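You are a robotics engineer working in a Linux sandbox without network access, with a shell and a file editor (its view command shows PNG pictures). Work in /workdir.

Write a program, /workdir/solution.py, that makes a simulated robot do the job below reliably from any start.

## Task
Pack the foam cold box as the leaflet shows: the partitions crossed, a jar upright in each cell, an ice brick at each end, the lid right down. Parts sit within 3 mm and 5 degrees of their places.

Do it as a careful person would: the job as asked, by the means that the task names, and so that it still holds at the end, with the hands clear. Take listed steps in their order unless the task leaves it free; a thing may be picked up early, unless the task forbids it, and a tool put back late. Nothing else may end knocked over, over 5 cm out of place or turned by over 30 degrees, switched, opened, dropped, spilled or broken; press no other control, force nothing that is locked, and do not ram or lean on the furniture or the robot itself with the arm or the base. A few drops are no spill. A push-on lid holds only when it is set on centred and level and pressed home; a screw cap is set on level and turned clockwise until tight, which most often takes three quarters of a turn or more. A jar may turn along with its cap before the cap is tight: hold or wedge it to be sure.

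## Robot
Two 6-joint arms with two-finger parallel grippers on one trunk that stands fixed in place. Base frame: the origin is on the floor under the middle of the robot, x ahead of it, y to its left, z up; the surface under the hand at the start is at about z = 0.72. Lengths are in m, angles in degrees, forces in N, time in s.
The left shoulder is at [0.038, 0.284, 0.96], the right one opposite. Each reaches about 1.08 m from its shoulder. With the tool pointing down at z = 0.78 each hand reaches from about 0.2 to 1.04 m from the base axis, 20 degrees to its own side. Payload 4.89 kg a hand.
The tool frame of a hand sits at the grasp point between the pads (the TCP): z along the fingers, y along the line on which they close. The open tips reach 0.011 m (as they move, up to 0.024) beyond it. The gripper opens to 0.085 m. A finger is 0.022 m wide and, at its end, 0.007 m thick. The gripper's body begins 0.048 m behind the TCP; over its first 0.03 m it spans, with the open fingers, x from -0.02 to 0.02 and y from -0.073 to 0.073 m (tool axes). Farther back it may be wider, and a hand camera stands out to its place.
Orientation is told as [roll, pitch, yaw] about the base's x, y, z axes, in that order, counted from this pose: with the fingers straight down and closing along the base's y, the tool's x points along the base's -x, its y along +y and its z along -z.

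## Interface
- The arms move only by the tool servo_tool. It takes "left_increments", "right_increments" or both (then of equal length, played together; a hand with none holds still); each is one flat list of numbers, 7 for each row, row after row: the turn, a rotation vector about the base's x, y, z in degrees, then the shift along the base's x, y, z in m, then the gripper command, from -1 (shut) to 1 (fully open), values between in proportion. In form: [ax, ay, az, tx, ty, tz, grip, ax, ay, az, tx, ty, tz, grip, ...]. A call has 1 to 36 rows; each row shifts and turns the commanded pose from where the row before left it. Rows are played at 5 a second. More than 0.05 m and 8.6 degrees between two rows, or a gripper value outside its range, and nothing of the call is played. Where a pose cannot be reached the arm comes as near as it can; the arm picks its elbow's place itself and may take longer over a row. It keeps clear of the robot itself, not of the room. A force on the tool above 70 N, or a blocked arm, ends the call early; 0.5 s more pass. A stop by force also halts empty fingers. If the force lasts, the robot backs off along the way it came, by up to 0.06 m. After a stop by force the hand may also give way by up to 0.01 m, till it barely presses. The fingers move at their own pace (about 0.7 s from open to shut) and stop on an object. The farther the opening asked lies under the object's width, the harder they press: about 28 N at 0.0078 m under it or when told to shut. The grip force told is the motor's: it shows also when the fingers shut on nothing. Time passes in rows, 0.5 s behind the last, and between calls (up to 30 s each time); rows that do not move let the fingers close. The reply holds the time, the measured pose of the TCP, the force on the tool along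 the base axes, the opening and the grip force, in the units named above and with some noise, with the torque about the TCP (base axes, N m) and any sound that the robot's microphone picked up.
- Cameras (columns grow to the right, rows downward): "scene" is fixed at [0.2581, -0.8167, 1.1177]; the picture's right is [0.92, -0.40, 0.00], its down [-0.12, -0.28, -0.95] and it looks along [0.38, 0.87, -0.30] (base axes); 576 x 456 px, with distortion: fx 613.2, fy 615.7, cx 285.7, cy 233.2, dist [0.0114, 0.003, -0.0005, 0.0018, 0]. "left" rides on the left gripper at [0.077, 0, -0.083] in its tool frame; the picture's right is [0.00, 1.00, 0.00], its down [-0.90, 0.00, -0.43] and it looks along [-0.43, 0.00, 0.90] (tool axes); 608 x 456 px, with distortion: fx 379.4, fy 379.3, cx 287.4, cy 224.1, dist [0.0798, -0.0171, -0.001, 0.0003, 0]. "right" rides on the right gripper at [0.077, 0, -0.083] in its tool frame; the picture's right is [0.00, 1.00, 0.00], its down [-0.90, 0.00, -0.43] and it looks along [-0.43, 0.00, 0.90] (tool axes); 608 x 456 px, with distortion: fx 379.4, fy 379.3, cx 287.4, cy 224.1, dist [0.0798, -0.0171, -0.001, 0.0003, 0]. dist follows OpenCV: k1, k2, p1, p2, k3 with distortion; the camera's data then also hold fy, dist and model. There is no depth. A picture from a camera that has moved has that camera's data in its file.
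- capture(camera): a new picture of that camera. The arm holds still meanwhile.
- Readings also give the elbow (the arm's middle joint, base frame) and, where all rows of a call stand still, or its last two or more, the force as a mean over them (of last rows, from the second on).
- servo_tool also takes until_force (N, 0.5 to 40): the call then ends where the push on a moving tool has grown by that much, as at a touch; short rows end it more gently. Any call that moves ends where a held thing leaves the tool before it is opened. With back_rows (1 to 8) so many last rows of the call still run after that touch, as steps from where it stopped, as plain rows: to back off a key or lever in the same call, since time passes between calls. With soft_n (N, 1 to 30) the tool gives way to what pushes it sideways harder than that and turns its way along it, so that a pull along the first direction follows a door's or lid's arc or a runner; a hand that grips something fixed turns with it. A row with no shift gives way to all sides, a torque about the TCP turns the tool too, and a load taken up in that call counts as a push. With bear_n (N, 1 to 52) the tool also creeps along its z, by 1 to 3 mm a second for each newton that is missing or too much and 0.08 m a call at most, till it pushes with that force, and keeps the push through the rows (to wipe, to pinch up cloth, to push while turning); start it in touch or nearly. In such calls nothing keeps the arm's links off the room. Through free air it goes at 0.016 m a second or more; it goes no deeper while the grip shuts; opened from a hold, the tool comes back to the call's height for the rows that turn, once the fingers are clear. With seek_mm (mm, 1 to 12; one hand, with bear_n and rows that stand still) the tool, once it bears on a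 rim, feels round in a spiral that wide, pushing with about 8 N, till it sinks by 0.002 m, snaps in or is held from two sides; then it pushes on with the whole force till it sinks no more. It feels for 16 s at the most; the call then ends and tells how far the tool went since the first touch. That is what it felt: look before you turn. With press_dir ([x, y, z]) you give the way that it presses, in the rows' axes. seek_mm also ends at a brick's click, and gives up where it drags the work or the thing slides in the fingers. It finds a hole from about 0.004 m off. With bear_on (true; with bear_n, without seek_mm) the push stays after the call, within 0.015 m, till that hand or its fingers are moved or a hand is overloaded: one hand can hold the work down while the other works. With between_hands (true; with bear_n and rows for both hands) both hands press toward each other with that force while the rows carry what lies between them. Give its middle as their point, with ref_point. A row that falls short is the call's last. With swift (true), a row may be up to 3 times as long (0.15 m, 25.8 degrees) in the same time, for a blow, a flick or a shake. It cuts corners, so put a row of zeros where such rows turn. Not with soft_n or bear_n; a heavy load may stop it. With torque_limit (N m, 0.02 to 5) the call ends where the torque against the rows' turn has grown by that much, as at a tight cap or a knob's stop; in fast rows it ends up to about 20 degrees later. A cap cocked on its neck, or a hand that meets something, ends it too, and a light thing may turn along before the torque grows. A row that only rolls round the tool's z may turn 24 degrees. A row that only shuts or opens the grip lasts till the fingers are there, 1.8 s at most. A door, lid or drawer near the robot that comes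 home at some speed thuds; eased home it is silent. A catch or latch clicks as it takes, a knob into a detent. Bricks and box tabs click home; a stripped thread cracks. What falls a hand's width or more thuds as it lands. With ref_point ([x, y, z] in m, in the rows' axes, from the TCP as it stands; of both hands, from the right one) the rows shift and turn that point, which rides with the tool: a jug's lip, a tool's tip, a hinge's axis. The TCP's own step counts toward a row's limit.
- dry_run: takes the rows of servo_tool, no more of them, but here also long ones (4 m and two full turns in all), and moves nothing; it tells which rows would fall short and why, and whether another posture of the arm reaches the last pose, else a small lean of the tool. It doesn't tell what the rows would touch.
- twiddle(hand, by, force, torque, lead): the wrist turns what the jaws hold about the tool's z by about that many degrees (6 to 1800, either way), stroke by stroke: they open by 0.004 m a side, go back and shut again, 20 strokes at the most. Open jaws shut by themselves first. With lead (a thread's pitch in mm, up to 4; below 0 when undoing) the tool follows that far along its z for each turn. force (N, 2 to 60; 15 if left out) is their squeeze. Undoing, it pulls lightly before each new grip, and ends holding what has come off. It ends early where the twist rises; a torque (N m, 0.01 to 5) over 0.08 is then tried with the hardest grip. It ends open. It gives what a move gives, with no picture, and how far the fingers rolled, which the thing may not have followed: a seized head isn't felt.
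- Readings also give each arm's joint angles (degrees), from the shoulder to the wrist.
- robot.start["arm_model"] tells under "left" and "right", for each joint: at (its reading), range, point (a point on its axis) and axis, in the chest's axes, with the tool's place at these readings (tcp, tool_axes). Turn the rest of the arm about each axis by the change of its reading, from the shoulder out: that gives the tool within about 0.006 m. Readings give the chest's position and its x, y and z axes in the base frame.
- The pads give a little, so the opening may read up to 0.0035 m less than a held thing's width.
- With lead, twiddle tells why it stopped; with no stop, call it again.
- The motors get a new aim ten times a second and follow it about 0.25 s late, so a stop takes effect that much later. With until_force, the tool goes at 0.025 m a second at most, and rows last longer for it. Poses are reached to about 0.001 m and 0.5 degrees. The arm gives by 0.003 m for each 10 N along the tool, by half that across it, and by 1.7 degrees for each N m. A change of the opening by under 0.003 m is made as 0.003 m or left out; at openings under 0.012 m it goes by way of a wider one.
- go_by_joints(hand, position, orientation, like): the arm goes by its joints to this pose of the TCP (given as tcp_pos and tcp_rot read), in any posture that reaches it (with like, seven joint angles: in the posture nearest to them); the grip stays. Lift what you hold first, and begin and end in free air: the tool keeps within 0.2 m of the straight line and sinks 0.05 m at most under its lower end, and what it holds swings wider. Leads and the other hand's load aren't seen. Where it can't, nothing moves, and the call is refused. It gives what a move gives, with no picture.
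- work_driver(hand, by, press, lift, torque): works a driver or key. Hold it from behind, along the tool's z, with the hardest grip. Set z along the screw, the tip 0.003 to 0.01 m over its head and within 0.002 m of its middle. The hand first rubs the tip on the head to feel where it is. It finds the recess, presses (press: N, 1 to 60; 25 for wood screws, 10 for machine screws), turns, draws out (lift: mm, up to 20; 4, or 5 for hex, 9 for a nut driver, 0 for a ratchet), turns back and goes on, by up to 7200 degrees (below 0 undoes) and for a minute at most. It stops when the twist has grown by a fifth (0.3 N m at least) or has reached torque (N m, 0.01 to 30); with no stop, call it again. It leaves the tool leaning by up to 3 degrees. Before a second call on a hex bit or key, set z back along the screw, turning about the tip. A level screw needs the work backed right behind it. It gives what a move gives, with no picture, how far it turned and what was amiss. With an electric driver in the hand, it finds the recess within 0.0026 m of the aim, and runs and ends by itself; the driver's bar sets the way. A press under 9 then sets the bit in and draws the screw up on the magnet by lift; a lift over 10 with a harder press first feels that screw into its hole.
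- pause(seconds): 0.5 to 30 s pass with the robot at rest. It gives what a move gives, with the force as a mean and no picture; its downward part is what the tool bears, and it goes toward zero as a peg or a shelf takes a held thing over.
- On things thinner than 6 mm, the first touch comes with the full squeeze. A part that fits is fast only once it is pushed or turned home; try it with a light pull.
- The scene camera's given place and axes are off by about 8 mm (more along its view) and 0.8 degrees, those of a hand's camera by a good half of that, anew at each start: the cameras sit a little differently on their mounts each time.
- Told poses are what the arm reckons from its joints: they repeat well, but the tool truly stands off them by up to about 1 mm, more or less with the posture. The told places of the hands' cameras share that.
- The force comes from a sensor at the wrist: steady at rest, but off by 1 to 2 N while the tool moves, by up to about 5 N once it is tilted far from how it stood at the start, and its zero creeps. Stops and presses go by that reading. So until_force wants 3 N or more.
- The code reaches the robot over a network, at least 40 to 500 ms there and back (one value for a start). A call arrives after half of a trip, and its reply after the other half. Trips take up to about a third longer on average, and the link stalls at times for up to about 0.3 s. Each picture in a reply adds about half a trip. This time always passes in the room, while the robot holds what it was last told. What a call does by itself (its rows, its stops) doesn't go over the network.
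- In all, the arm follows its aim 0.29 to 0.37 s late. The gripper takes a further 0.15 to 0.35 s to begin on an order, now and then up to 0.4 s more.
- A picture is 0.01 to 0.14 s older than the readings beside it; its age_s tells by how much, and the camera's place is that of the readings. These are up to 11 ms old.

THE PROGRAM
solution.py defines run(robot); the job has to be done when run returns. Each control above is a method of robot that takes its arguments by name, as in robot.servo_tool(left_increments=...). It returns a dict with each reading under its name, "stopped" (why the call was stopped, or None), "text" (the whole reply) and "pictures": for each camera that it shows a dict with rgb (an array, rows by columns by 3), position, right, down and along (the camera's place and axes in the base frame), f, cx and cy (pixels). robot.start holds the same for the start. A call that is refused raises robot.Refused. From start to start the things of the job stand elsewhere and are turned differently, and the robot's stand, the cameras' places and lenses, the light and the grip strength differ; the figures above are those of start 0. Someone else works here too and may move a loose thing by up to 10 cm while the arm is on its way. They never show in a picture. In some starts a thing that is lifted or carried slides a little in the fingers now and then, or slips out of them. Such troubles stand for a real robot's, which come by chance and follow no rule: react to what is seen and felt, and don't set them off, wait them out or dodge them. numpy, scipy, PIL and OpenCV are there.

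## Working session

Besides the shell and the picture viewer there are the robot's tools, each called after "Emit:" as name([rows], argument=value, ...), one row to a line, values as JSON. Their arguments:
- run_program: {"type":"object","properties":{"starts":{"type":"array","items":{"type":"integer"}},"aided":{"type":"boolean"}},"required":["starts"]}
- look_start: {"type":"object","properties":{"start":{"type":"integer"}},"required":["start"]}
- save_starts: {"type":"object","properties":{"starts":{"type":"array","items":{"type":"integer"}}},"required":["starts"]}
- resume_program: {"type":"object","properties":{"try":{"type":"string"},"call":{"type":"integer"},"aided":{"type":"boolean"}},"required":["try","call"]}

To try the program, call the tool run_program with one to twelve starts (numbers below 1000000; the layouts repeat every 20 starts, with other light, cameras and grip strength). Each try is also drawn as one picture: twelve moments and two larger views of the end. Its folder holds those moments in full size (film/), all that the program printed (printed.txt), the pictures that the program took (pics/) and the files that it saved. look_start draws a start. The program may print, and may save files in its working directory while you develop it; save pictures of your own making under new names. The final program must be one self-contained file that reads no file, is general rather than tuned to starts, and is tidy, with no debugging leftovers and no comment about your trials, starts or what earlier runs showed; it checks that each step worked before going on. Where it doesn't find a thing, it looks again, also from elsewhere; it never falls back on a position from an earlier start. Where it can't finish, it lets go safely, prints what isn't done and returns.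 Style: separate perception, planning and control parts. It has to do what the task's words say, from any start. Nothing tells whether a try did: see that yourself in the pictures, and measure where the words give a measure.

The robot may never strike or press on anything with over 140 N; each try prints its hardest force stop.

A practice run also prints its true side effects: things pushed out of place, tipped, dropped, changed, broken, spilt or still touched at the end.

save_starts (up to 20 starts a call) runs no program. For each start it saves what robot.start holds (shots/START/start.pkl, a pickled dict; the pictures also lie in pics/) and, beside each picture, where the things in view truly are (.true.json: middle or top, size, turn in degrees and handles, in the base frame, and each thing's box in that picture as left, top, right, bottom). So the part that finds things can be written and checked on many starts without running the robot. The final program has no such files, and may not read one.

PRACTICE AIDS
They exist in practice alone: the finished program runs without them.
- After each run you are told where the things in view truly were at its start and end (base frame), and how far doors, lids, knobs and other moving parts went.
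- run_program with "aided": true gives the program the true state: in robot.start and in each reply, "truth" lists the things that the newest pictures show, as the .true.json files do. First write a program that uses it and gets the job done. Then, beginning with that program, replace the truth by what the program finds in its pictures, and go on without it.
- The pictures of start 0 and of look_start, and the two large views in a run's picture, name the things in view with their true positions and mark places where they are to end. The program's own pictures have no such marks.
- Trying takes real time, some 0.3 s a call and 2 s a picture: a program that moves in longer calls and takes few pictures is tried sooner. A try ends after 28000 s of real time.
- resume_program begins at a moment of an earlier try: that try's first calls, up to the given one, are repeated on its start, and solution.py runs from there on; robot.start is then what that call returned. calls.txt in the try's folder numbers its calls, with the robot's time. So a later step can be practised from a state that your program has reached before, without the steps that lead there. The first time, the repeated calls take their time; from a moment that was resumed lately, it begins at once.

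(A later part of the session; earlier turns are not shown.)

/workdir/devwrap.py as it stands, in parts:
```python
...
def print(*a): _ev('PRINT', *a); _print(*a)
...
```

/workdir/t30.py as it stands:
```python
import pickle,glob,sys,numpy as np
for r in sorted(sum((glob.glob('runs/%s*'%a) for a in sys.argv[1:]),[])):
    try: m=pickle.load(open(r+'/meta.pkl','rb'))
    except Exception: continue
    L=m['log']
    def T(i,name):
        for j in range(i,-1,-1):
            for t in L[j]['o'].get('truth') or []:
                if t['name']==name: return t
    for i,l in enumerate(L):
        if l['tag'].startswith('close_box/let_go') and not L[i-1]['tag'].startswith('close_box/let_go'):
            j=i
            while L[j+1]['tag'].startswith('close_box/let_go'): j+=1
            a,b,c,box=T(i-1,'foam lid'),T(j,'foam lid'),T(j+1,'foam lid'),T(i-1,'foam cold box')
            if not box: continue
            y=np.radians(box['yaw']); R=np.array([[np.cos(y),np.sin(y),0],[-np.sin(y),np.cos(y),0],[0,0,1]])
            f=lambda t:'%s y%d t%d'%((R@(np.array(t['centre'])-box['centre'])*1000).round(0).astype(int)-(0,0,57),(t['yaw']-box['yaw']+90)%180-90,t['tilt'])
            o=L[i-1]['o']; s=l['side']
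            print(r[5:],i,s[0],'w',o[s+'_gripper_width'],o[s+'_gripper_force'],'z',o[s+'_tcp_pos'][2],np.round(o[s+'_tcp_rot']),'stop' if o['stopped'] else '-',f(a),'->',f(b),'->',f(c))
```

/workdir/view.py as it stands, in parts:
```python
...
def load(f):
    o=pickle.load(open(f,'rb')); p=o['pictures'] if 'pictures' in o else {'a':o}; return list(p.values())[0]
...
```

Emit:
run_program(starts=[42,45,46,48,53,55,56,57,61,70,87,17], aided=true)

```text
start 42: the program ran to its end; ended at 929 s after 451 calls; force stops 0; side effects: none; picture: runs/024_start42/film.png
truly, at the start (base frame, m): foam cold box middle [0.742, -0.091, 0.755], turned -91.0 degrees; short partition middle [0.629, 0.254, 0.754], turned -91.0 degrees; long partition middle [0.681, 0.253, 0.754], turned -91.0 degrees; crab roe jar middle [0.724, -0.301, 0.76], turned -84.0 degrees; crab roe jar middle [0.733, -0.385, 0.76], turned -84.0 degrees; crab roe jar middle [0.643, -0.31, 0.76], turned -84.0 degrees; crab roe jar middle [0.652, -0.393, 0.76], turned -84.0 degrees; blue ice brick middle [0.834, -0.292, 0.759], turned -84.0 degrees; blue ice brick middle [0.842, -0.371, 0.759], turned -84.0 degrees; foam lid middle [0.807, 0.251, 0.759], turned -91.0 degrees; partition rack middle [0.749, 0.252, 0.732], turned -91.0 degrees; jar tray middle [0.754, -0.34, 0.727], turned -84.0 degrees; red tape gun middle [0.753, -0.536, 0.749], turned 2.0 degrees; new waybill label middle [0.695, -0.665, 0.795], turned -90.0 degrees; label feeder middle [0.721, -0.665, 0.757], turned -90.0 degrees
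truly, at the end (base frame, m): foam cold box middle [0.742, -0.093, 0.755], turned -90.0 degrees; foam lid middle [0.743, -0.093, 0.812], turned -90.0 degrees; new waybill label middle [0.695, -0.665, 0.795], turned -90.0 degrees
Setback: the lid slipped out of the fingers.
Setback: the lid slipped out of the fingers.
Setback: the lid slipped out of the fingers.
Setback: the lid slipped out of the fingers.
Done: the box is packed and the lid is right down.

start 45: the program ran to its end; ended at 1406 s after 454 calls; force stops 0; side effects: none; picture: runs/024_start45/film.png
truly, at the start (base frame, m): foam cold box middle [0.74, 0.009, 0.755], turned -122.0 degrees; short partition middle [0.639, 0.331, 0.754], turned -87.0 degrees; long partition middle [0.691, 0.333, 0.754], turned -87.0 degrees; crab roe jar middle [0.697, -0.215, 0.76], turned -87.0 degrees; crab roe jar middle [0.701, -0.299, 0.76], turned -87.0 degrees; crab roe jar middle [0.615, -0.219, 0.76], turned -87.0 degrees; crab roe jar middle [0.619, -0.303, 0.76], turned -87.0 degrees; blue ice brick middle [0.807, -0.212, 0.759], turned -87.0 degrees; blue ice brick middle [0.811, -0.291, 0.759], turned -87.0 degrees; foam lid middle [0.8, 0.374, 0.759], turned -95.0 degrees; new waybill label middle [0.695, -0.565, 0.795], turned -90.0 degrees; red tape gun middle [0.753, -0.436, 0.749], turned 2.0 degrees; jar tray middle [0.724, -0.256, 0.727], turned -87.0 degrees; label feeder middle [0.721, -0.565, 0.757], turned -90.0 degrees
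truly, at the end (base frame, m): foam cold box middle [0.74, 0.009, 0.755], turned -122.0 degrees; short partition middle [0.74, 0.009, 0.759], turned 148.0 degrees; long partition middle [0.741, 0.01, 0.759], turned -122.0 degrees; crab roe jar middle [0.696, -0.004, 0.77], turned -122.0 degrees; crab roe jar middle [0.786, 0.021, 0.77], turned -120.0 degrees; crab roe jar middle [0.748, -0.037, 0.77], turned -120.0 degrees; blue ice brick middle [0.789, 0.085, 0.769], turned -123.0 degrees; blue ice brick middle [0.692, -0.068, 0.769], turned -123.0 degrees; foam lid middle [0.683, 0.083, 0.794], turned -138.0 degrees; new waybill label middle [0.695, -0.565, 0.795], turned -90.0 degrees; label feeder middle [0.721, -0.565, 0.757], turned -90.0 degrees; red tape gun middle [0.753, -0.436, 0.749], turned 2.0 degrees
Setback: the jar slipped out of the fingers.
Setback: the ice brick slipped out of the fingers.
Setback: the lid slipped out of the fingers.
Setback: the box is not to be seen.
Setback: the box is not to be seen.
Not in place: lid.

start 46: the program ran to its end; ended at 1119 s after 443 calls; force stops 0; side effects: none; picture: runs/024_start46/film.png
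truly, at the start (base frame, m): foam cold box middle [0.7, 0.101, 0.755], turned -90.0 degrees; short partition middle [0.552, 0.43, 0.754], turned -88.0 degrees; long partition middle [0.604, 0.431, 0.754], turned -88.0 degrees; crab roe jar middle [0.696, -0.115, 0.76], turned -89.0 degrees; crab roe jar middle [0.698, -0.199, 0.76], turned -89.0 degrees; crab roe jar middle [0.614, -0.117, 0.76], turned -89.0 degrees; crab roe jar middle [0.616, -0.201, 0.76], turned -89.0 degrees; blue ice brick middle [0.806, -0.114, 0.759], turned -89.0 degrees; blue ice brick middle [0.808, -0.194, 0.759], turned -89.0 degrees; foam lid middle [0.73, 0.435, 0.759], turned -88.0 degrees; jar tray middle [0.722, -0.156, 0.727], turned -89.0 degrees; red tape gun middle [0.703, -0.336, 0.749], turned 2.0 degrees; new waybill label middle [0.645, -0.465, 0.795], turned -90.0 degrees; partition rack middle [0.672, 0.434, 0.732], turned -88.0 degrees; label feeder middle [0.671, -0.465, 0.757], turned -90.0 degrees
truly, at the end (base frame, m): foam cold box middle [0.699, 0.118, 0.755], turned -94.0 degrees; crab roe jar middle [0.727, 0.081, 0.77], turned -92.0 degrees; crab roe jar middle [0.732, 0.149, 0.77], turned -92.0 degrees; crab roe jar middle [0.667, 0.085, 0.77], turned -139.0 degrees; blue ice brick middle [0.693, 0.028, 0.769], turned 86.0 degrees; foam lid middle [0.648, 0.252, 0.796], turned -129.0 degrees; new waybill label middle [0.645, -0.465, 0.795], turned -90.0 degrees; label feeder middle [0.671, -0.465, 0.757], turned -90.0 degrees; partition rack middle [0.672, 0.434, 0.732], turned -88.0 degrees; red tape gun middle [0.703, -0.336, 0.749], turned 2.0 degrees
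Setback: the jar slipped out of the fingers.
Setback: the ice brick slipped out of the fingers.
Setback: the lid slipped out of the fingers.
Setback: the lid slipped out of the fingers.
Setback: the lid slipped out of the fingers.
Setback: the lid slipped out of the fingers.
Setback: the lid slipped out of the fingers.
Setback: the lid slipped out of the fingers.
Setback: the lid slipped out of the fingers.
Not in place: lid.

start 48: the program ran to its end; ended at 816 s after 414 calls; force stops 0; side effects: none; picture: runs/024_start48/film.png
truly, at the start (base frame, m): foam cold box middle [0.723, -0.045, 0.755], turned -89.0 degrees; short partition middle [0.604, 0.292, 0.754], turned -91.0 degrees; long partition middle [0.656, 0.291, 0.754], turned -91.0 degrees; crab roe jar middle [0.662, -0.249, 0.76], turned -94.0 degrees; crab roe jar middle [0.656, -0.333, 0.76], turned -94.0 degrees; crab roe jar middle [0.58, -0.243, 0.76], turned -94.0 degrees; crab roe jar middle [0.575, -0.327, 0.76], turned -94.0 degrees; blue ice brick middle [0.772, -0.258, 0.759], turned -94.0 degrees; blue ice brick middle [0.766, -0.338, 0.759], turned -94.0 degrees; foam lid middle [0.824, 0.327, 0.758], turned 86.0 degrees; new waybill label middle [0.645, -0.615, 0.795], turned -90.0 degrees; red tape gun middle [0.703, -0.486, 0.749], turned 2.0 degrees; label feeder middle [0.671, -0.615, 0.757], turned -90.0 degrees; partition rack middle [0.724, 0.291, 0.732], turned -91.0 degrees; jar tray middle [0.684, -0.292, 0.727], turned -94.0 degrees
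truly, at the end (base frame, m): foam cold box middle [0.723, -0.045, 0.755], turned -89.0 degrees; foam lid middle [0.724, -0.045, 0.812], turned 91.0 degrees; new waybill label middle [0.645, -0.615, 0.795], turned -90.0 degrees; red tape gun middle [0.703, -0.486, 0.749], turned 2.0 degrees; label feeder middle [0.671, -0.615, 0.757], turned -90.0 degrees; jar tray middle [0.684, -0.292, 0.727], turned -94.0 degrees; partition rack middle [0.723, 0.291, 0.732], turned -91.0 degrees
Setback: the jar slipped out of the fingers.
Setback: the jar slipped out of the fingers.
Setback: the lid slipped out of the fingers.
Setback: the lid slipped out of the fingers.
Setback: the lid slipped out of the fingers.
Done: the box is packed and the lid is right down.

start 53: the program ran to its end; ended at 1460 s after 650 calls; force stops 0; side effects: none; picture: runs/024_start53/film.png
truly, at the start (base frame, m): foam cold box middle [0.706, 0.009, 0.755], turned -83.0 degrees; short partition middle [0.649, 0.348, 0.754], turned -88.0 degrees; long partition middle [0.701, 0.35, 0.754], turned -88.0 degrees; crab roe jar middle [0.739, -0.209, 0.76], turned -84.0 degrees; crab roe jar middle [0.748, -0.293, 0.76], turned -84.0 degrees; crab roe jar middle [0.658, -0.217, 0.76], turned -84.0 degrees; crab roe jar middle [0.666, -0.301, 0.76], turned -84.0 degrees; blue ice brick middle [0.849, -0.2, 0.759], turned -84.0 degrees; blue ice brick middle [0.857, -0.28, 0.759], turned -84.0 degrees; foam lid middle [0.827, 0.355, 0.759], turned -88.0 degrees; partition rack middle [0.769, 0.353, 0.732], turned -88.0 degrees; red tape gun middle [0.753, -0.436, 0.749], turned 2.0 degrees; new waybill label middle [0.695, -0.565, 0.795], turned -90.0 degrees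; label feeder middle [0.721, -0.565, 0.757], turned -90.0 degrees; jar tray middle [0.768, -0.248, 0.727], turned -84.0 degrees
truly, at the end (base frame, m): foam cold box middle [0.698, 0.009, 0.755], turned -81.0 degrees; foam lid middle [0.699, 0.009, 0.812], turned -81.0 degrees; new waybill label middle [0.695, -0.565, 0.795], turned -90.0 degrees; label feeder middle [0.721, -0.565, 0.757], turned -90.0 degrees; red tape gun middle [0.753, -0.436, 0.749], turned 2.0 degrees
Setback: the jar slipped out of the fingers.
Setback: the jar slipped out of the fingers.
Setback: the lid slipped out of the fingers.
Setback: the lid slipped out of the fingers.
Setback: the lid is no longer where it was.
Setback: the lid slipped out of the fingers.
Done: the box is packed and the lid is right down.

start 55: the program ran to its end; ended at 1284 s after 645 calls; force stops 0; side effects: none; picture: runs/024_start55/film.png
truly, at the start (base frame, m): foam cold box middle [0.709, -0.042, 0.755], turned -86.0 degrees; short partition middle [0.572, 0.285, 0.754], turned -92.0 degrees; long partition middle [0.624, 0.284, 0.754], turned -92.0 degrees; crab roe jar middle [0.69, -0.254, 0.76], turned -90.0 degrees; crab roe jar middle [0.69, -0.338, 0.76], turned -90.0 degrees; crab roe jar middle [0.608, -0.254, 0.76], turned -90.0 degrees; crab roe jar middle [0.608, -0.338, 0.76], turned -90.0 degrees; blue ice brick middle [0.8, -0.256, 0.759], turned -90.0 degrees; blue ice brick middle [0.8, -0.336, 0.759], turned -90.0 degrees; foam lid middle [0.75, 0.28, 0.759], turned -92.0 degrees; partition rack middle [0.692, 0.282, 0.732], turned -92.0 degrees; new waybill label middle [0.645, -0.615, 0.795], turned -90.0 degrees; red tape gun middle [0.703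, -0.486, 0.749], turned 2.0 degrees; jar tray middle [0.715, -0.296, 0.727], turned -90.0 degrees; label feeder middle [0.671, -0.615, 0.757], turned -90.0 degrees
truly, at the end (base frame, m): foam cold box middle [0.703, -0.045, 0.755], turned -82.0 degrees; foam lid middle [0.703, -0.046, 0.812], turned -82.0 degrees; new waybill label middle [0.645, -0.615, 0.795], turned -90.0 degrees; red tape gun middle [0.703, -0.486, 0.749], turned 2.0 degrees; label feeder middle [0.671, -0.615, 0.757], turned -90.0 degrees; partition rack middle [0.693, 0.282, 0.732], turned -92.0 degrees; jar tray middle [0.715, -0.296, 0.727], turned -90.0 degrees
Setback: the jar slipped out of the fingers.
Setback: the jar slipped out of the fingers.
Setback: the jar slipped out of the fingers.
Setback: the lid slipped out of the fingers.
Setback: the lid is no longer where it was.
Setback: the lid slipped out of the fingers.
Setback: the lid slipped out of the fingers.
Done: the box is packed and the lid is right down.

start 56: the program ran to its end; ended at 1568 s after 762 calls; force stops 0; side effects: none; picture: runs/024_start56/film.png
truly, at the start (base frame, m): foam cold box middle [0.718, -0.042, 0.755], turned -90.0 degrees; short partition middle [0.567, 0.307, 0.754], turned -98.0 degrees; long partition middle [0.619, 0.3, 0.754], turned -98.0 degrees; crab roe jar middle [0.665, -0.26, 0.76], turned -93.0 degrees; crab roe jar middle [0.66, -0.344, 0.76], turned -93.0 degrees; crab roe jar middle [0.583, -0.256, 0.76], turned -93.0 degrees; crab roe jar middle [0.578, -0.34, 0.76], turned -93.0 degrees; blue ice brick middle [0.774, -0.268, 0.759], turned -93.0 degrees; blue ice brick middle [0.77, -0.348, 0.759], turned -93.0 degrees; foam lid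 middle [0.741, 0.315, 0.759], turned -89.0 degrees; new waybill label middle [0.645, -0.615, 0.795], turned -90.0 degrees; red tape gun middle [0.704, -0.486, 0.749], turned 2.0 degrees; label feeder middle [0.671, -0.615, 0.757], turned -90.0 degrees; jar tray middle [0.687, -0.304, 0.727], turned -93.0 degrees; partition rack middle [0.686, 0.29, 0.732], turned -98.0 degrees
truly, at the end (base frame, m): foam cold box middle [0.713, -0.044, 0.755], turned -88.0 degrees; short partition middle [0.714, -0.043, 0.759], turned -178.0 degrees; long partition middle [0.713, -0.043, 0.759], turned -88.0 degrees; crab roe jar middle [0.68, -0.009, 0.77], turned -91.0 degrees; crab roe jar middle [0.747, -0.077, 0.77], turned -92.0 degrees; crab roe jar middle [0.683, -0.081, 0.77], turned 86.0 degrees; crab roe jar middle [0.743, -0.008, 0.77], turned -91.0 degrees; blue ice brick middle [0.711, 0.047, 0.769], turned -88.0 degrees; blue ice brick middle [0.717, -0.134, 0.769], turned 92.0 degrees; foam lid middle [0.74, 0.315, 0.759], turned -89.0 degrees; new waybill label middle [0.645, -0.615, 0.795], turned -90.0 degrees; red tape gun middle [0.702, -0.494, 0.749], turned 0.0 degrees; label feeder middle [0.671, -0.615, 0.757], turned -90.0 degrees; jar tray middle [0.688, -0.304, 0.727], turned -93.0 degrees; partition rack middle [0.686, 0.29, 0.732], turned -98.0 degrees
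Setback: the jar slipped out of the fingers.
Setback: the ice brick slipped out of the fingers.
Setback: the ice brick slipped out of the fingers.
Setback: the fingers met something on the way to the fallen ice brick.
Setback: the lid slipped out of the fingers.
Setback: the lid slipped out of the fingers.
Setback: the lid slipped out of the fingers.
Setback: the lid slipped out of the fingers.
Setback: the fingers did not get hold of the lid.
Setback: the lid slipped out of the fingers.
Setback: the lid slipped out of the fingers.
Setback: the lid slipped out of the fingers.
Not in place: lid.

start 57: the program ran to its end; ended at 998 s after 450 calls; force stops 0; side effects: none; picture: runs/024_start57/film.png
truly, at the start (base frame, m): foam cold box middle [0.7, -0.04, 0.755], turned -90.0 degrees; short partition middle [0.584, 0.302, 0.754], turned -97.0 degrees; long partition middle [0.636, 0.296, 0.754], turned -97.0 degrees; crab roe jar middle [0.658, -0.246, 0.76], turned -96.0 degrees; crab roe jar middle [0.649, -0.329, 0.76], turned -96.0 degrees; crab roe jar middle [0.577, -0.237, 0.76], turned -96.0 degrees; crab roe jar middle [0.568, -0.321, 0.76], turned -96.0 degrees; blue ice brick middle [0.767, -0.26, 0.759], turned -96.0 degrees; blue ice brick middle [0.759, -0.339, 0.759], turned -96.0 degrees; foam lid middle [0.796, 0.313, 0.759], turned -10.0 degrees; jar tray middle [0.679, -0.29, 0.727], turned -96.0 degrees; red tape gun middle [0.704, -0.486, 0.749], turned 2.0 degrees; new waybill label middle [0.645, -0.615, 0.795], turned -90.0 degrees; label feeder middle [0.671, -0.615, 0.757], turned -90.0 degrees; partition rack middle [0.703, 0.287, 0.732], turned -97.0 degrees
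truly, at the end (base frame, m): foam cold box middle [0.701, -0.04, 0.755], turned -90.0 degrees; blue ice brick middle [0.702, 0.05, 0.769], turned -90.0 degrees; foam lid middle [0.702, -0.041, 0.812], turned -90.0 degrees; new waybill label middle [0.645, -0.615, 0.795], turned -90.0 degrees; red tape gun middle [0.704, -0.486, 0.749], turned 2.0 degrees; label feeder middle [0.671, -0.615, 0.757], turned -90.0 degrees; jar tray middle [0.679, -0.293, 0.727], turned -96.0 degrees; partition rack middle [0.704, 0.287, 0.732], turned -97.0 degrees
Setback: the ice brick slipped out of the fingers.
Setback: the lid slipped out of the fingers.
Setback: the lid slipped out of the fingers.
Setback: the lid slipped out of the fingers.
Setback: the lid slipped out of the fingers.
Done: the box is packed and the lid is right down.

start 61: the program ran to its end; ended at 1305 s after 654 calls; force stops 0; side effects: none; picture: runs/024_start61/film.png
truly, at the start (base frame, m): foam cold box middle [0.7, -0.04, 0.755], turned -90.0 degrees; short partition middle [0.586, 0.291, 0.754], turned -89.0 degrees; long partition middle [0.638, 0.292, 0.754], turned -89.0 degrees; crab roe jar middle [0.659, -0.249, 0.76], turned -96.0 degrees; crab roe jar middle [0.65, -0.332, 0.76], turned -96.0 degrees; crab roe jar middle [0.578, -0.24, 0.76], turned -96.0 degrees; crab roe jar middle [0.569, -0.323, 0.76], turned -96.0 degrees; blue ice brick middle [0.769, -0.263, 0.759], turned -96.0 degrees; blue ice brick middle [0.76, -0.342, 0.759], turned -96.0 degrees; foam lid middle [0.764, 0.295, 0.759], turned -89.0 degrees; partition rack middle [0.706, 0.294, 0.732], turned -89.0 degrees; jar tray middle [0.68, -0.293, 0.727], turned -96.0 degrees; red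 tape gun middle [0.703, -0.486, 0.749], turned 2.0 degrees; new waybill label middle [0.645, -0.615, 0.795], turned -90.0 degrees; label feeder middle [0.671, -0.615, 0.757], turned -90.0 degrees
truly, at the end (base frame, m): foam cold box middle [0.692, -0.039, 0.755], turned -88.0 degrees; short partition middle [0.693, -0.038, 0.759], turned -178.0 degrees; long partition middle [0.692, -0.039, 0.759], turned -88.0 degrees; crab roe jar middle [0.663, -0.074, 0.77], turned -97.0 degrees; crab roe jar middle [0.66, -0.004, 0.77], turned -94.0 degrees; crab roe jar middle [0.726, -0.073, 0.77], turned -94.0 degrees; crab roe jar middle [0.722, -0.003, 0.77], turned -93.0 degrees; blue ice brick middle [0.697, -0.13, 0.769], turned -88.0 degrees; blue ice brick middle [0.689, 0.053, 0.769], turned -88.0 degrees; foam lid middle [0.701, 0.296, 0.759], turned -86.0 degrees; new waybill label middle [0.645, -0.615, 0.795], turned -90.0 degrees; red tape gun middle [0.703, -0.486, 0.749], turned 2.0 degrees; label feeder middle [0.671, -0.615, 0.757], turned -90.0 degrees; jar tray middle [0.68, -0.293, 0.727], turned -96.0 degrees; partition rack middle [0.722, 0.293, 0.732], turned -89.0 degrees
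Setback: the lid slipped out of the fingers.
Setback: the lid slipped out of the fingers.
Setback: the lid slipped out of the fingers.
Setback: the lid slipped out of the fingers.
Setback: the lid slipped out of the fingers.
Setback: the lid slipped out of the fingers.
Setback: the lid slipped out of the fingers.
Not in place: lid.

start 70: the program ran to its end; ended at 1899 s after 846 calls; force stops 0; side effects: none; picture: runs/024_start70/film.png
truly, at the start (base frame, m): foam cold box middle [0.682, -0.05, 0.755], turned -99.0 degrees; short partition middle [0.579, 0.307, 0.754], turned -90.0 degrees; long partition middle [0.631, 0.307, 0.754], turned -90.0 degrees; crab roe jar middle [0.678, -0.256, 0.76], turned -88.0 degrees; crab roe jar middle [0.681, -0.34, 0.76], turned -88.0 degrees; crab roe jar middle [0.597, -0.259, 0.76], turned -88.0 degrees; crab roe jar middle [0.599, -0.343, 0.76], turned -88.0 degrees; blue ice brick middle [0.788, -0.255, 0.759], turned -88.0 degrees; blue ice brick middle [0.791, -0.335, 0.759], turned -88.0 degrees; foam lid middle [0.757, 0.308, 0.759], turned -90.0 degrees; partition rack middle [0.699, 0.308, 0.732], turned -90.0 degrees; jar tray middle [0.705, -0.297, 0.727], turned -88.0 degrees; new waybill label middle [0.645, -0.615, 0.795], turned -90.0 degrees; red tape gun middle [0.704, -0.486, 0.749], turned 2.0 degrees; label feeder middle [0.671, -0.615, 0.757], turned -90.0 degrees
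truly, at the end (base frame, m): foam cold box middle [0.679, -0.051, 0.755], turned -99.0 degrees; foam lid middle [0.68, -0.052, 0.812], turned -99.0 degrees; new waybill label middle [0.645, -0.615, 0.795], turned -90.0 degrees; red tape gun middle [0.704, -0.486, 0.749], turned 2.0 degrees; label feeder middle [0.671, -0.615, 0.757], turned -90.0 degrees; partition rack middle [0.699, 0.308, 0.732], turned -90.0 degrees; jar tray middle [0.705, -0.298, 0.727], turned -88.0 degrees
Setback: the ice brick sits badly in the fingers.
Setback: the ice brick slipped out of the fingers.
Setback: the ice brick slipped out of the fingers.
Setback: the lid slipped out of the fingers.
Setback: the lid slipped out of the fingers.
Setback: the lid slipped out of the fingers.
Done: the box is packed and the lid is right down.

start 87: the program ran to its end; ended at 1085 s after 514 calls; force stops 0; side effects: none; picture: runs/024_start87/film.png
truly, at the start (base frame, m): foam cold box middle [0.72, 0.003, 0.755], turned -81.0 degrees; short partition middle [0.622, 0.342, 0.754], turned -92.0 degrees; long partition middle [0.674, 0.34, 0.754], turned -92.0 degrees; crab roe jar middle [0.732, -0.215, 0.76], turned -90.0 degrees; crab roe jar middle [0.731, -0.299, 0.76], turned -90.0 degrees; crab roe jar middle [0.65, -0.215, 0.76], turned -90.0 degrees; crab roe jar middle [0.649, -0.299, 0.76], turned -90.0 degrees; blue ice brick middle [0.842, -0.218, 0.759], turned -90.0 degrees; blue ice brick middle [0.841, -0.298, 0.759], turned -90.0 degrees; foam lid middle [0.8, 0.336, 0.759], turned -92.0 degrees; jar tray middle [0.756, -0.257, 0.727], turned -90.0 degrees; new waybill label middle [0.695, -0.565, 0.795], turned -90.0 degrees; red tape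 gun middle [0.754, -0.436, 0.749], turned 2.0 degrees; label feeder middle [0.721, -0.565, 0.757], turned -90.0 degrees; partition rack middle [0.742, 0.338, 0.732], turned -92.0 degrees
truly, at the end (base frame, m): foam cold box middle [0.721, 0.002, 0.755], turned -81.0 degrees; short partition middle [0.721, 0.002, 0.759], turned -171.0 degrees; long partition middle [0.721, 0.001, 0.759], turned -81.0 degrees; crab roe jar middle [0.757, -0.028, 0.77], turned -81.0 degrees; crab roe jar middle [0.685, 0.032, 0.77], turned -87.0 degrees; crab roe jar middle [0.747, 0.041, 0.77], turned -82.0 degrees; crab roe jar middle [0.696, -0.038, 0.77], turned -155.0 degrees; blue ice brick middle [0.735, -0.087, 0.769], turned -81.0 degrees; blue ice brick middle [0.707, 0.093, 0.769], turned -81.0 degrees; foam lid middle [0.779, 0.335, 0.759], turned -89.0 degrees; new waybill label middle [0.695, -0.565, 0.795], turned -90.0 degrees; label feeder middle [0.721, -0.565, 0.757], turned -90.0 degrees; red tape gun middle [0.754, -0.436, 0.749], turned 2.0 degrees; partition rack middle [0.748, 0.338, 0.732], turned -91.0 degrees
Setback: the jar slipped out of the fingers.
Setback: the jar slipped out of the fingers.
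Setback: the ice brick slipped out of the fingers.
Setback: the lid slipped out of the fingers.
Setback: the lid slipped out of the fingers.
Setback: the lid slipped out of the fingers.
Setback: the lid slipped out of the fingers.
Setback: the lid slipped out of the fingers.
Setback: the lid slipped out of the fingers.
Setback: the lid slipped out of the fingers.
Not in place: lid.

start 17: the program ran to its end; ended at 1182 s after 484 calls; force stops 0; side effects: none; picture: runs/024_start17/film.png
truly, at the start (base frame, m): foam cold box middle [0.7, -0.04, 0.755], turned -90.0 degrees; short partition middle [0.584, 0.302, 0.754], turned -97.0 degrees; long partition middle [0.636, 0.296, 0.754], turned -97.0 degrees; crab roe jar middle [0.658, -0.246, 0.76], turned -96.0 degrees; crab roe jar middle [0.649, -0.329, 0.76], turned -96.0 degrees; crab roe jar middle [0.577, -0.237, 0.76], turned -96.0 degrees; crab roe jar middle [0.568, -0.321, 0.76], turned -96.0 degrees; blue ice brick middle [0.767, -0.26, 0.759], turned -96.0 degrees; blue ice brick middle [0.759, -0.339, 0.759], turned -96.0 degrees; foam lid middle [0.796, 0.313, 0.759], turned -10.0 degrees; red tape gun middle [0.704, -0.486, 0.749], turned 2.0 degrees; new waybill label middle [0.645, -0.615, 0.795], turned -90.0 degrees; jar tray middle [0.679, -0.29, 0.727], turned -96.0 degrees; label feeder middle [0.671, -0.615, 0.757], turned -90.0 degrees; partition rack middle [0.703, 0.287, 0.732], turned -97.0 degrees
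truly, at the end (base frame, m): foam cold box middle [0.7, -0.04, 0.755], turned -90.0 degrees; foam lid middle [0.701, -0.041, 0.812], turned 90.0 degrees; new waybill label middle [0.645, -0.615, 0.795], turned -90.0 degrees; red tape gun middle [0.704, -0.486, 0.749], turned 2.0 degrees; label feeder middle [0.671, -0.615, 0.757], turned -90.0 degrees; jar tray middle [0.679, -0.29, 0.727], turned -96.0 degrees; partition rack middle [0.703, 0.287, 0.732], turned -97.0 degrees
Setback: the ice brick slipped out of the fingers.
Setback: the lid slipped out of the fingers.
Setback: the lid slipped out of the fingers.
Setback: the lid slipped out of the fingers.
Done: the box is packed and the lid is right down.
```

```bash
cd /workdir; python3 summ.py 024 v | grep -v dropper; python3 t30.py 024; for r in runs/024_*; do tail -1 $r/printed.txt; done
```

```text
024_start17  | reseats 2 clings 0 ['25 0.8428']
     123 59 Setback: the ice brick slipped out of the fingers.
     197 84 Setback: the lid slipped out of the fingers.
     250 107 Setback: the lid slipped out of the fingers.
     282 122 Setback: the lid slipped out of the fingers.
024_start42  | reseats 2 clings 0 ['25 0.8425']
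     156 72 Setback: the lid slipped out of the fingers.
     171 78 Setback: the lid slipped out of the fingers.
     218 93 Setback: the lid slipped out of the fingers.
     248 103 Setback: the lid slipped out of the fingers.
024_start45  | reseats 0 clings 0 []
     92 45 Setback: the jar slipped out of the fingers.
     155 71 Setback: the ice brick slipped out of the fingers.
     205 90 Setback: the lid slipped out of the fingers.
     247 122 Setback: the box is not to be seen.
     286 152 Setback: the box is not to be seen.
024_start46  | reseats 1 clings 0 []
     77 37 Setback: the jar slipped out of the fingers.
     167 74 Setback: the ice brick slipped out of the fingers.
     226 91 Setback: the lid slipped out of the fingers.
     240 97 Setback: the lid slipped out of the fingers.
     251 101 Setback: the lid slipped out of the fingers.
     262 105 Setback: the lid slipped out of the fingers.
     273 109 Setback: the lid slipped out of the fingers.
     283 113 Setback: the lid slipped out of the fingers.
     296 119 Setback: the lid slipped out of the fingers.
024_start48  | reseats 1 clings 0 ['25 0.843']
     60 31 Setback: the jar slipped out of the fingers.
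     89 44 Setback: the jar slipped out of the fingers.
     198 89 Setback: the lid slipped out of the fingers.
     217 98 Setback: the lid slipped out of the fingers.
     246 108 Setback: the lid slipped out of the fingers.
024_start53  | reseats 7 clings 1 ['8 0.7847', '25 0.8426']
     81 37 Setback: the jar slipped out of the fingers.
     114 50 Setback: the jar slipped out of the fingers.
     232 91 Setback: the lid slipped out of the fingers.
     329 128 Setback: the lid slipped out of the fingers.
     340 137 Setback: the lid is no longer where it was.
     412 162 Setback: the lid slipped out of the fingers.
024_start55  | reseats 7 clings 0 ['8 0.7847', '8 0.7846', '25 0.8426']
     88 38 Setback: the jar slipped out of the fingers.
     117 50 Setback: the jar slipped out of the fingers.
     162 70 Setback: the jar slipped out of the fingers.
     223 93 Setback: the lid slipped out of the fingers.
     293 120 Setback: the lid is no longer where it was.
     315 130 Setback: the lid slipped out of the fingers.
     350 145 Setback: the lid slipped out of the fingers.
024_start56  | reseats 4 clings 0 []
     78 38 Setback: the jar slipped out of the fingers.
     164 69 Setback: the ice brick slipped out of the fingers.
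     177 75 Setback: the ice brick slipped out of the fingers.
     223 94 Setback: the fingers met something on the way to the fallen ice brick.
     280 110 Setback: the lid slipped out of the fingers.
     297 117 Setback: the lid slipped out of the fingers.
     331 130 Setback: the lid slipped out of the fingers.
     413 164 Setback: the lid slipped out of the fingers.
     435 173 Setback: the fingers did not get hold of the lid.
     447 176 Setback: the lid slipped out of the fingers.
     489 192 Setback: the lid slipped out of the fingers.
     505 200 Setback: the lid slipped out of the fingers.
024_start57  | reseats 0 clings 0 ['8 0.7847', '25 0.8427']
     137 59 Setback: the ice brick slipped out of the fingers.
     216 82 Setback: the lid slipped out of the fingers.
     241 92 Setback: the lid slipped out of the fingers.
     256 100 Setback: the lid slipped out of the fingers.
     273 109 Setback: the lid slipped out of the fingers.
024_start61  | reseats 9 clings 0 []
     160 73 Setback: the lid slipped out of the fingers.
     289 123 Setback: the lid slipped out of the fingers.
     300 127 Setback: the lid slipped out of the fingers.
     328 137 Setback: the lid slipped out of the fingers.
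     409 170 Setback: the lid slipped out of the fingers.
     424 179 Setback: the lid slipped out of the fingers.
     438 187 Setback: the lid slipped out of the fingers.
024_start70  | reseats 13 clings 0 ['25 0.8425']
     138 64 Setback: the ice brick sits badly in the fingers.
     140 64 Setback: the ice brick slipped out of the fingers.
     252 98 Setback: the ice brick slipped out of the fingers.
     308 115 Setback: the lid slipped out of the fingers.
     432 164 Setback: the lid slipped out of the fingers.
     462 175 Setback: the lid slipped out of the fingers.
024_start87  | reseats 1 clings 0 []
     60 30 Setback: the jar slipped out of the fingers.
     103 49 Setback: the jar slipped out of the fingers.
     172 73 Setback: the ice brick slipped out of the fingers.
     220 92 Setback: the lid slipped out of the fingers.
     233 98 Setback: the lid slipped out of the fingers.
     248 104 Setback: the lid slipped out of the fingers.
     259 108 Setback: the lid slipped out of the fingers.
     308 123 Setback: the lid slipped out of the fingers.
     319 127 Setback: the lid slipped out of the fingers.
     348 137 Setback: the lid slipped out of the fingers.
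024_start17 317 l w 0.026 2.0 z 0.8496 [  0.   0. -90.] stop [1 0 1] y0 t0 -> [1 0 1] y0 t0 -> [1 0 1] y0 t0
024_start42 299 l w 0.0261 3.2 z 0.8493 [ 0.  0. 90.] stop [1 0 2] y0 t0 -> [1 0 2] y0 t0 -> [1 0 2] y0 t0
024_start48 269 l w 0.026 4.5 z 0.8476 [ 0.  0. 91.] stop [0 0 0] y0 t0 -> [0 0 0] y0 t0 -> [0 0 0] y0 t0
024_start53 435 l w 0.026 3.2 z 0.8494 [ 0.  0. 99.] stop [0 1 2] y0 t0 -> [0 1 2] y0 t0 -> [0 1 2] y0 t0
024_start55 432 l w 0.0258 3.8 z 0.848 [ 0.  0. 98.] stop [0 0 0] y0 t0 -> [0 0 0] y0 t0 -> [0 0 0] y0 t0
024_start57 295 l w 0.0258 3.6 z 0.8478 [  0.   0. -90.] stop [1 1 0] y0 t0 -> [1 1 0] y0 t0 -> [1 1 0] y0 t0
024_start70 563 l w 0.026 3.8 z 0.847 [-0.  0. 81.] stop [ 0  0 -1] y0 t0 -> [0 0 0] y0 t0 -> [0 0 0] y0 t0
Done: the box is packed and the lid is right down.
Done: the box is packed and the lid is right down.
Not in place: lid.
Not in place: lid.
Done: the box is packed and the lid is right down.
Done: the box is packed and the lid is right down.
Done: the box is packed and the lid is right down.
Not in place: lid.
Done: the box is packed and the lid is right down.
Not in place: lid.
Done: the box is packed and the lid is right down.
Not in place: lid.
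```

```bash
cd /workdir && cat > t32.py <<'E'
import pickle,glob,sys,numpy as np
for r in sorted(sum((glob.glob('runs/%s'%a) for a in sys.argv[1:]),[])):
    m=pickle.load(open(r+'/meta.pkl','rb')); L=m['log']; print(r)
    ev={}
    for c,k,t in m['ev']:
        if t.startswith('PRINT Setback'): ev.setdefault(c,[]).append(t[13:30])
    def T(i):
        for j in range(i,-1,-1):
            for t in L[j]['o'].get('truth') or []:
                if t['name']=='foam lid': return t
    i=0
    while i<len(L):
        l=L[i]
        if 'shut_on' in l['tag'] and l['tag'].startswith(('close_box','clear_box')):
            t=T(i); s=l['side']; line='  %d %s %s t%d:'%(i,l['tag'][:5],t['centre'],t['tilt'])
            while i<len(L) and 'let_go' not in L[i]['tag'] and ('look_from' not in L[i]['tag'] or 'unmoved' in L[i]['tag']):
                o=L[i]['o']
                if L[i]['side']==s: line+=' %s[%.0f]%.1f/%.1f%s'%('*' if any('dropper' in e for e in ev.get(i,[])) else '',L[i]['w']*1000,o[s+'_gripper_width']*1000,o[s+'_gripper_force'],'!' if 'left the tool' in (o['stopped'] or '') else '')
                i+=1
                if any('dropper' not in e for e in ev.get(i,[])): line+=' LOST'; break
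            print(line)
        i+=1
E
python3 t32.py '024_*'
```

```text
runs/024_start17
  192 close [0.796, 0.312, 0.759] t0: [20]21.6/5.7 [20]21.2/2.2 [20]21.2/2.8 *[20]20.0/0.0 [20]20.0/0.0 LOST
  216 clear [0.636, 0.016, 0.806] t30: [20]24.0/9.3 [20]21.2/1.9 [20]21.6/3.1 [20]22.4/4.1
  246 close [0.795, 0.314, 0.759] t0: [20]22.4/7.6 [20]21.2/2.2 *[27]20.0/0.1 [20]20.0/0.1 LOST
  277 close [0.778, 0.313, 0.759] t0: [20]22.4/7.4 [20]21.2/1.8 [20]21.2/2.8 *[20]20.0/0.1 [20]20.0/0.0 LOST
  291 clear [0.726, 0.107, 0.797] t32: [20]22.8/7.2 [20]21.2/4.3 [20]21.2/3.4 [20]21.2/3.2 [20]22.4/5.3
  308 close [0.796, 0.312, 0.759] t0: [20]21.6/4.8 [20]21.2/3.3 [20]21.2/2.8 [20]21.2/3.5 [20]21.2/2.4 [20]20.8/2.8 [25]25.2/1.1 [25]26.0/2.0
runs/024_start42
  152 close [0.808, 0.251, 0.759] t0: [20]21.9/9.0 [20]29.7/0.5 [20]19.5/0.1! [20]19.5/0.0 LOST
  166 close [0.808, 0.251, 0.759] t0: [20]21.9/8.5 [20]20.7/4.0 [20]20.7/4.4 *[20]19.5/0.0 [20]19.5/0.1 LOST
  179 clear [0.748, 0.096, 0.797] t17: [20]22.8/11.3 [20]21.3/3.1 [20]21.6/4.0 [20]21.6/3.9
  213 close [0.809, 0.252, 0.759] t0: [20]21.9/9.5 [20]20.7/4.4 [20]20.7/4.2 *[20]20.4/0.0 [20]20.4/0.0 LOST
  226 clear [0.742, 0.154, 0.786] t12: [20]22.5/9.9 [20]20.7/4.0 [20]20.7/3.8 [20]20.7/3.9 [20]21.3/5.4
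  243 close [0.81, 0.25, 0.759] t0: [20]21.9/9.2 [20]21.3/3.1 [20]21.3/3.3 *[20]20.1/0.1 [20]20.1/0.1 LOST
  259 clear [0.74, -0.074, 0.825] t3: [20]21.9/6.2 [20]21.3/3.8 [20]21.3/3.7 [20]21.3/4.1
  290 close [0.809, 0.251, 0.759] t0: [20]21.3/5.8 [20]20.7/3.9 [20]20.7/4.0 [20]20.7/4.2 [20]20.7/4.4 [20]20.7/3.4 [25]25.2/1.2 [25]26.1/3.2
runs/024_start45
  200 close [0.799, 0.374, 0.759] t0: [20]21.6/6.9 [20]20.8/3.5 [20]20.8/3.5 *[20]19.5/0.0 [20]19.5/0.2 LOST
runs/024_start46
  221 close [0.73, 0.435, 0.759] t0: [20]20.9/4.4 [20]20.9/3.8 [20]20.9/4.4 *[20]19.7/0.0 [20]19.7/0.0 LOST
  236 clear [0.677, 0.234, 0.809] t22: [20]22.1/9.5 [20]20.9/4.4 [20]19.7/0.0! [20]19.7/0.0 LOST
  247 clear [0.702, 0.297, 0.798] t18: [20]22.1/8.0 [20]20.9/4.9 [20]20.4/0.0! [20]20.4/0.1 LOST
  258 clear [0.696, 0.329, 0.797] t18: [20]21.1/5.3 [20]24.5/1.0! [20]19.7/0.1 [20]19.7/0.1 LOST
  269 clear [0.667, 0.308, 0.799] t19: [20]22.3/9.5 [20]30.0/0.3 [20]19.7/0.0! [20]19.7/0.0 LOST
  280 clear [0.682, 0.299, 0.802] t18: [20]20.9/4.1 [20]19.9/0.0! [20]19.9/0.2 LOST
  292 clear [0.678, 0.28, 0.805] t20: [20]20.9/5.5 [20]24.5/1.7! [20]19.9/0.0 [20]19.9/0.0 LOST
runs/024_start48
  194 close [0.824, 0.327, 0.759] t4: [20]22.0/6.5 [20]21.2/4.1 *[20]19.6/0.1 [20]19.6/0.0 LOST
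  212 close [0.74, 0.321, 0.767] t6: [20]22.0/7.7 [20]20.8/4.6 [20]20.8/4.1 *[20]20.4/0.0 [20]20.4/0.0 LOST
  225 clear [0.73, 0.206, 0.786] t13: [20]22.0/7.4 [20]21.2/5.1 [20]20.8/4.1 [20]20.8/4.2 [20]21.2/4.4
  242 close [0.822, 0.328, 0.759] t3: [20]22.0/8.0 [20]20.8/3.7 *[20]19.6/0.1 [20]19.6/0.1 LOST
  260 close [0.733, 0.321, 0.767] t7: [20]21.6/7.7 [20]20.8/4.1 [20]20.8/4.2 [20]20.8/3.9 [20]20.8/3.8 [20]20.8/4.4 [25]25.2/1.1 [25]26.0/4.5
runs/024_start53
  227 close [0.826, 0.355, 0.759] t0: [20]22.1/7.1 [20]21.2/4.6 [20]21.2/4.2 *[20]19.9/0.0 [20]19.9/0.0 LOST
  245 clear [0.715, 0.139, 0.806] t21: [20]22.9/11.3 [20]21.2/5.5 [20]20.8/4.8 [20]20.8/5.1
  324 close [0.825, 0.355, 0.759] t0: [20]21.6/8.0 [20]21.6/7.9 [20]21.2/4.8 *[20]19.5/0.1 [20]19.5/0.0 LOST
  347 clear [0.703, 0.019, 0.821] t1: [20]22.1/8.9 [20]21.2/5.5 [20]21.2/4.7 [20]21.2/5.1
  408 close [0.826, 0.354, 0.759] t0: [20]22.1/7.8 [20]21.2/4.1 [20]19.9/0.0! [20]19.9/0.0 LOST
  426 close [0.74, 0.355, 0.759] t0: [20]22.1/7.2 [20]21.2/4.5 [20]21.2/4.3 [20]21.2/4.3 [20]21.2/4.4 [20]21.2/4.3 [25]25.2/0.8 [25]26.0/3.2
runs/024_start55
  218 close [0.751, 0.28, 0.759] t0: [20]22.1/6.2 [20]21.1/4.3 [20]21.1/4.0 *[20]20.1/0.1 [20]20.1/0.0 LOST
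  231 clear [0.726, 0.086, 0.807] t21: [20]21.8/8.0 [20]21.1/5.5 [20]20.7/4.8 [20]20.7/5.5
  310 close [0.767, 0.308, 0.759] t0: [20]22.1/7.4 [20]21.1/4.3 [20]21.1/4.5 *[20]20.1/0.0 [20]20.1/0.0 LOST
  328 clear [0.724, 0.076, 0.806] t22: [20]23.1/11.7 [20]21.1/5.1 [20]20.7/4.3 [20]21.1/5.4
  345 close [0.752, 0.278, 0.759] t0: [20]21.1/7.2 [20]20.7/4.8 [20]20.7/5.1 *[20]20.4/0.0 [20]20.4/0.1 LOST
  358 clear [0.718, 0.082, 0.806] t21: [20]22.4/7.8 [20]21.1/4.5 [20]21.1/4.2 [20]21.1/5.0
  422 close [0.752, 0.281, 0.759] t0: [20]21.8/7.8 [20]21.1/4.6 [20]20.7/4.4 [20]20.7/4.8 [20]20.7/4.6 [20]21.1/4.7 [25]25.2/0.9 [25]25.8/3.8
runs/024_start56
  275 close [0.74, 0.315, 0.759] t0: [20]21.2/4.3 [20]21.2/4.5 [20]21.2/5.0 *[20]20.0/0.0 [20]20.0/0.1 LOST
  293 clear [0.718, 0.101, 0.808] t24: [20]20.8/5.9 [20]28.8/0.9! [20]20.4/0.1 [20]20.4/0.1 LOST
  310 clear [0.716, 0.108, 0.806] t23: [20]21.2/9.6 [20]21.2/3.8 [20]21.2/4.0 [20]21.2/4.4
  326 close [0.74, 0.315, 0.759] t0: [20]21.2/4.3 [20]21.2/4.1 [20]21.2/4.9 *[20]19.6/0.1 [20]19.6/0.1 LOST
  349 clear [0.72, -0.006, 0.824] t6: [20]22.8/15.4 [20]21.2/4.0 [20]21.2/4.6 [20]21.6/6.7
  408 close [0.74, 0.315, 0.759] t0: [20]21.2/5.3 [20]21.2/4.7 [20]21.2/4.2 *[20]19.6/0.0 [20]19.6/0.0 LOST
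  429 clear [0.711, 0.035, 0.819] t8: [20]26.0/25.1 [20]26.0/24.4 [40]40.0/0.0 [18]26.0/40.7 [18]26.0/41.6 [40]40.0/0.0 LOST
  443 clear [0.711, 0.035, 0.819] t8: [20]25.6/24.4 [20]21.6/10.6 [20]20.0/0.1! [20]20.0/0.0 LOST
  455 clear [0.734, 0.22, 0.759] t0: [20]21.2/4.0 [20]21.2/3.6 [20]21.2/4.6 [20]21.2/4.5
  485 close [0.741, 0.315, 0.759] t0: [20]20.8/5.8 [20]27.6/1.7! [20]20.0/0.1 [20]20.0/0.1 LOST
  502 close [0.741, 0.315, 0.759] t0: [20]20.4/23.4 [20]20.0/0.4! [20]20.0/0.0 LOST
runs/024_start57
  211 close [0.797, 0.314, 0.759] t0: [20]21.3/4.2 [20]21.3/3.6 [20]21.3/4.3 *[20]19.8/0.1 [20]19.8/0.1 LOST
  223 clear [0.706, 0.215, 0.793] t9: [20]21.3/4.6 [20]21.3/4.0 [20]21.3/4.0 [20]21.3/4.2
  238 close [0.795, 0.314, 0.759] t0: [20]20.9/5.7 [20]29.6/0.0! [20]20.1/0.1 LOST
  252 close [0.795, 0.313, 0.759] t0: [20]21.3/4.2 [20]21.3/3.7 *[20]19.8/0.1 [20]19.8/0.0 LOST
  268 close [0.709, 0.312, 0.769] t4: [20]21.3/3.4 [20]21.3/3.7 [20]21.3/3.9 *[20]20.1/0.0 [20]20.1/0.0 LOST
  286 close [0.702, 0.261, 0.767] t4: [20]21.3/4.6 [20]21.3/4.0 [20]21.3/3.9 [20]21.3/4.0 [20]21.3/3.5 [20]21.3/4.1 [25]25.1/0.5 [25]25.8/3.6
runs/024_start61
  155 close [0.765, 0.295, 0.759] t0: [20]21.1/4.6 [20]20.8/4.3 [20]20.8/3.7 *[20]19.5/0.1 [20]19.5/0.0 LOST
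  177 clear [0.703, 0.0, 0.824] t6: [20]22.9/14.0 [20]20.8/4.7 [20]20.8/4.0 [20]21.1/5.1
  284 close [0.764, 0.296, 0.759] t0: [20]20.8/4.6 [20]20.8/4.1 [20]20.8/4.4 *[20]19.5/0.0 [20]19.5/0.0 LOST
  296 clear [0.69, 0.227, 0.759] t0: [20]21.7/6.8 [20]28.8/0.1 [20]20.1/0.0! [20]20.1/0.0 LOST
  307 clear [0.683, 0.221, 0.759] t0: [20]21.1/4.9 [20]20.8/4.0 [20]20.8/4.1 [20]20.8/4.8
  323 close [0.764, 0.295, 0.759] t0: [20]21.1/3.8 [20]21.1/3.6 [20]21.1/3.9 *[20]20.1/0.1 [20]20.1/0.1 LOST
  344 clear [0.698, 0.036, 0.823] t8: [20]22.9/13.9 [20]21.1/4.1 [20]21.1/4.1 [20]21.7/7.9
  405 close [0.765, 0.295, 0.759] t0: [20]21.1/3.6 [20]21.1/4.2 [20]19.2/0.1! [20]19.2/0.0 LOST
  421 close [0.699, 0.295, 0.759] t0: [20]21.1/8.2 [20]20.8/0.6! [20]19.5/0.0 LOST
  435 close [0.702, 0.296, 0.759] t0: [20]21.1/6.3 [20]29.1/0.2! [20]20.5/0.1 LOST
runs/024_start70
  302 close [0.757, 0.308, 0.759] t0: [20]21.2/5.2 [20]21.2/3.8 [20]21.2/4.2 *[20]30.0/1.1! [20]20.4/0.1 [20]20.4/0.0 LOST
  321 clear [0.686, -0.053, 0.816] t3: [20]22.7/9.1 [20]21.6/5.8 [20]21.2/4.3 [20]22.0/6.4
  427 close [0.756, 0.308, 0.759] t0: [20]21.6/7.9 [20]21.2/4.3 [20]21.2/4.2 *[20]20.4/0.0 [20]20.4/0.1 LOST
  440 clear [0.66, 0.179, 0.794] t17: [20]21.6/5.6 [20]21.2/4.8 [20]21.2/4.4 [20]21.2/4.8 [20]21.2/5.3
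  457 close [0.757, 0.308, 0.759] t0: [20]21.2/5.4 [20]20.8/4.6 [20]20.8/5.0 *[20]19.6/0.0 [20]19.6/0.0 LOST
  475 clear [0.67, -0.039, 0.82] t3: [20]22.4/10.4 [20]21.2/6.2 [20]21.6/3.7 [20]21.6/4.6
  554 close [0.758, 0.307, 0.759] t0: [20]22.0/8.4 [20]20.8/4.3 [20]20.8/4.1 [20]20.8/4.5 [20]20.8/3.9 [20]20.8/3.9 [25]25.2/0.5 [25]26.0/3.8
runs/024_start87
  217 close [0.799, 0.336, 0.759] t0: [20]20.9/11.8 [20]20.0/0.0! [20]20.0/0.0 LOST
  230 close [0.803, 0.337, 0.759] t0: [20]20.9/4.6 [20]20.4/0.6! [20]20.4/0.2 LOST
  243 close [0.804, 0.337, 0.759] t0: [20]20.9/6.0 [20]20.4/4.0 [20]20.4/4.0 *[20]20.0/0.1 [20]20.0/0.1 LOST
  256 clear [0.739, 0.198, 0.798] t17: [20]20.9/5.8 [20]20.0/0.0! [20]20.0/0.1 LOST
  267 clear [0.737, 0.196, 0.799] t17: [20]20.9/6.2 [20]20.4/3.4 [20]20.4/3.5 [20]20.4/5.2
  302 close [0.805, 0.337, 0.759] t0: [20]29.5/0.1! [20]20.9/3.7 [20]20.9/2.9 [20]20.9/3.8 *[20]19.6/0.1 [20]19.6/0.0 LOST
  316 clear [0.725, 0.24, 0.789] t15: [20]20.4/14.4 [20]20.0/0.1! [20]19.6/0.0 LOST
  327 clear [0.725, 0.24, 0.789] t15: [20]20.9/2.9 [20]20.9/3.1 [20]20.9/3.4 [20]21.1/3.9
  343 close [0.803, 0.336, 0.759] t0: [20]20.9/3.7 [20]20.9/3.1 [20]20.9/3.7 *[20]19.6/0.1 [20]19.6/0.1 LOST
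```

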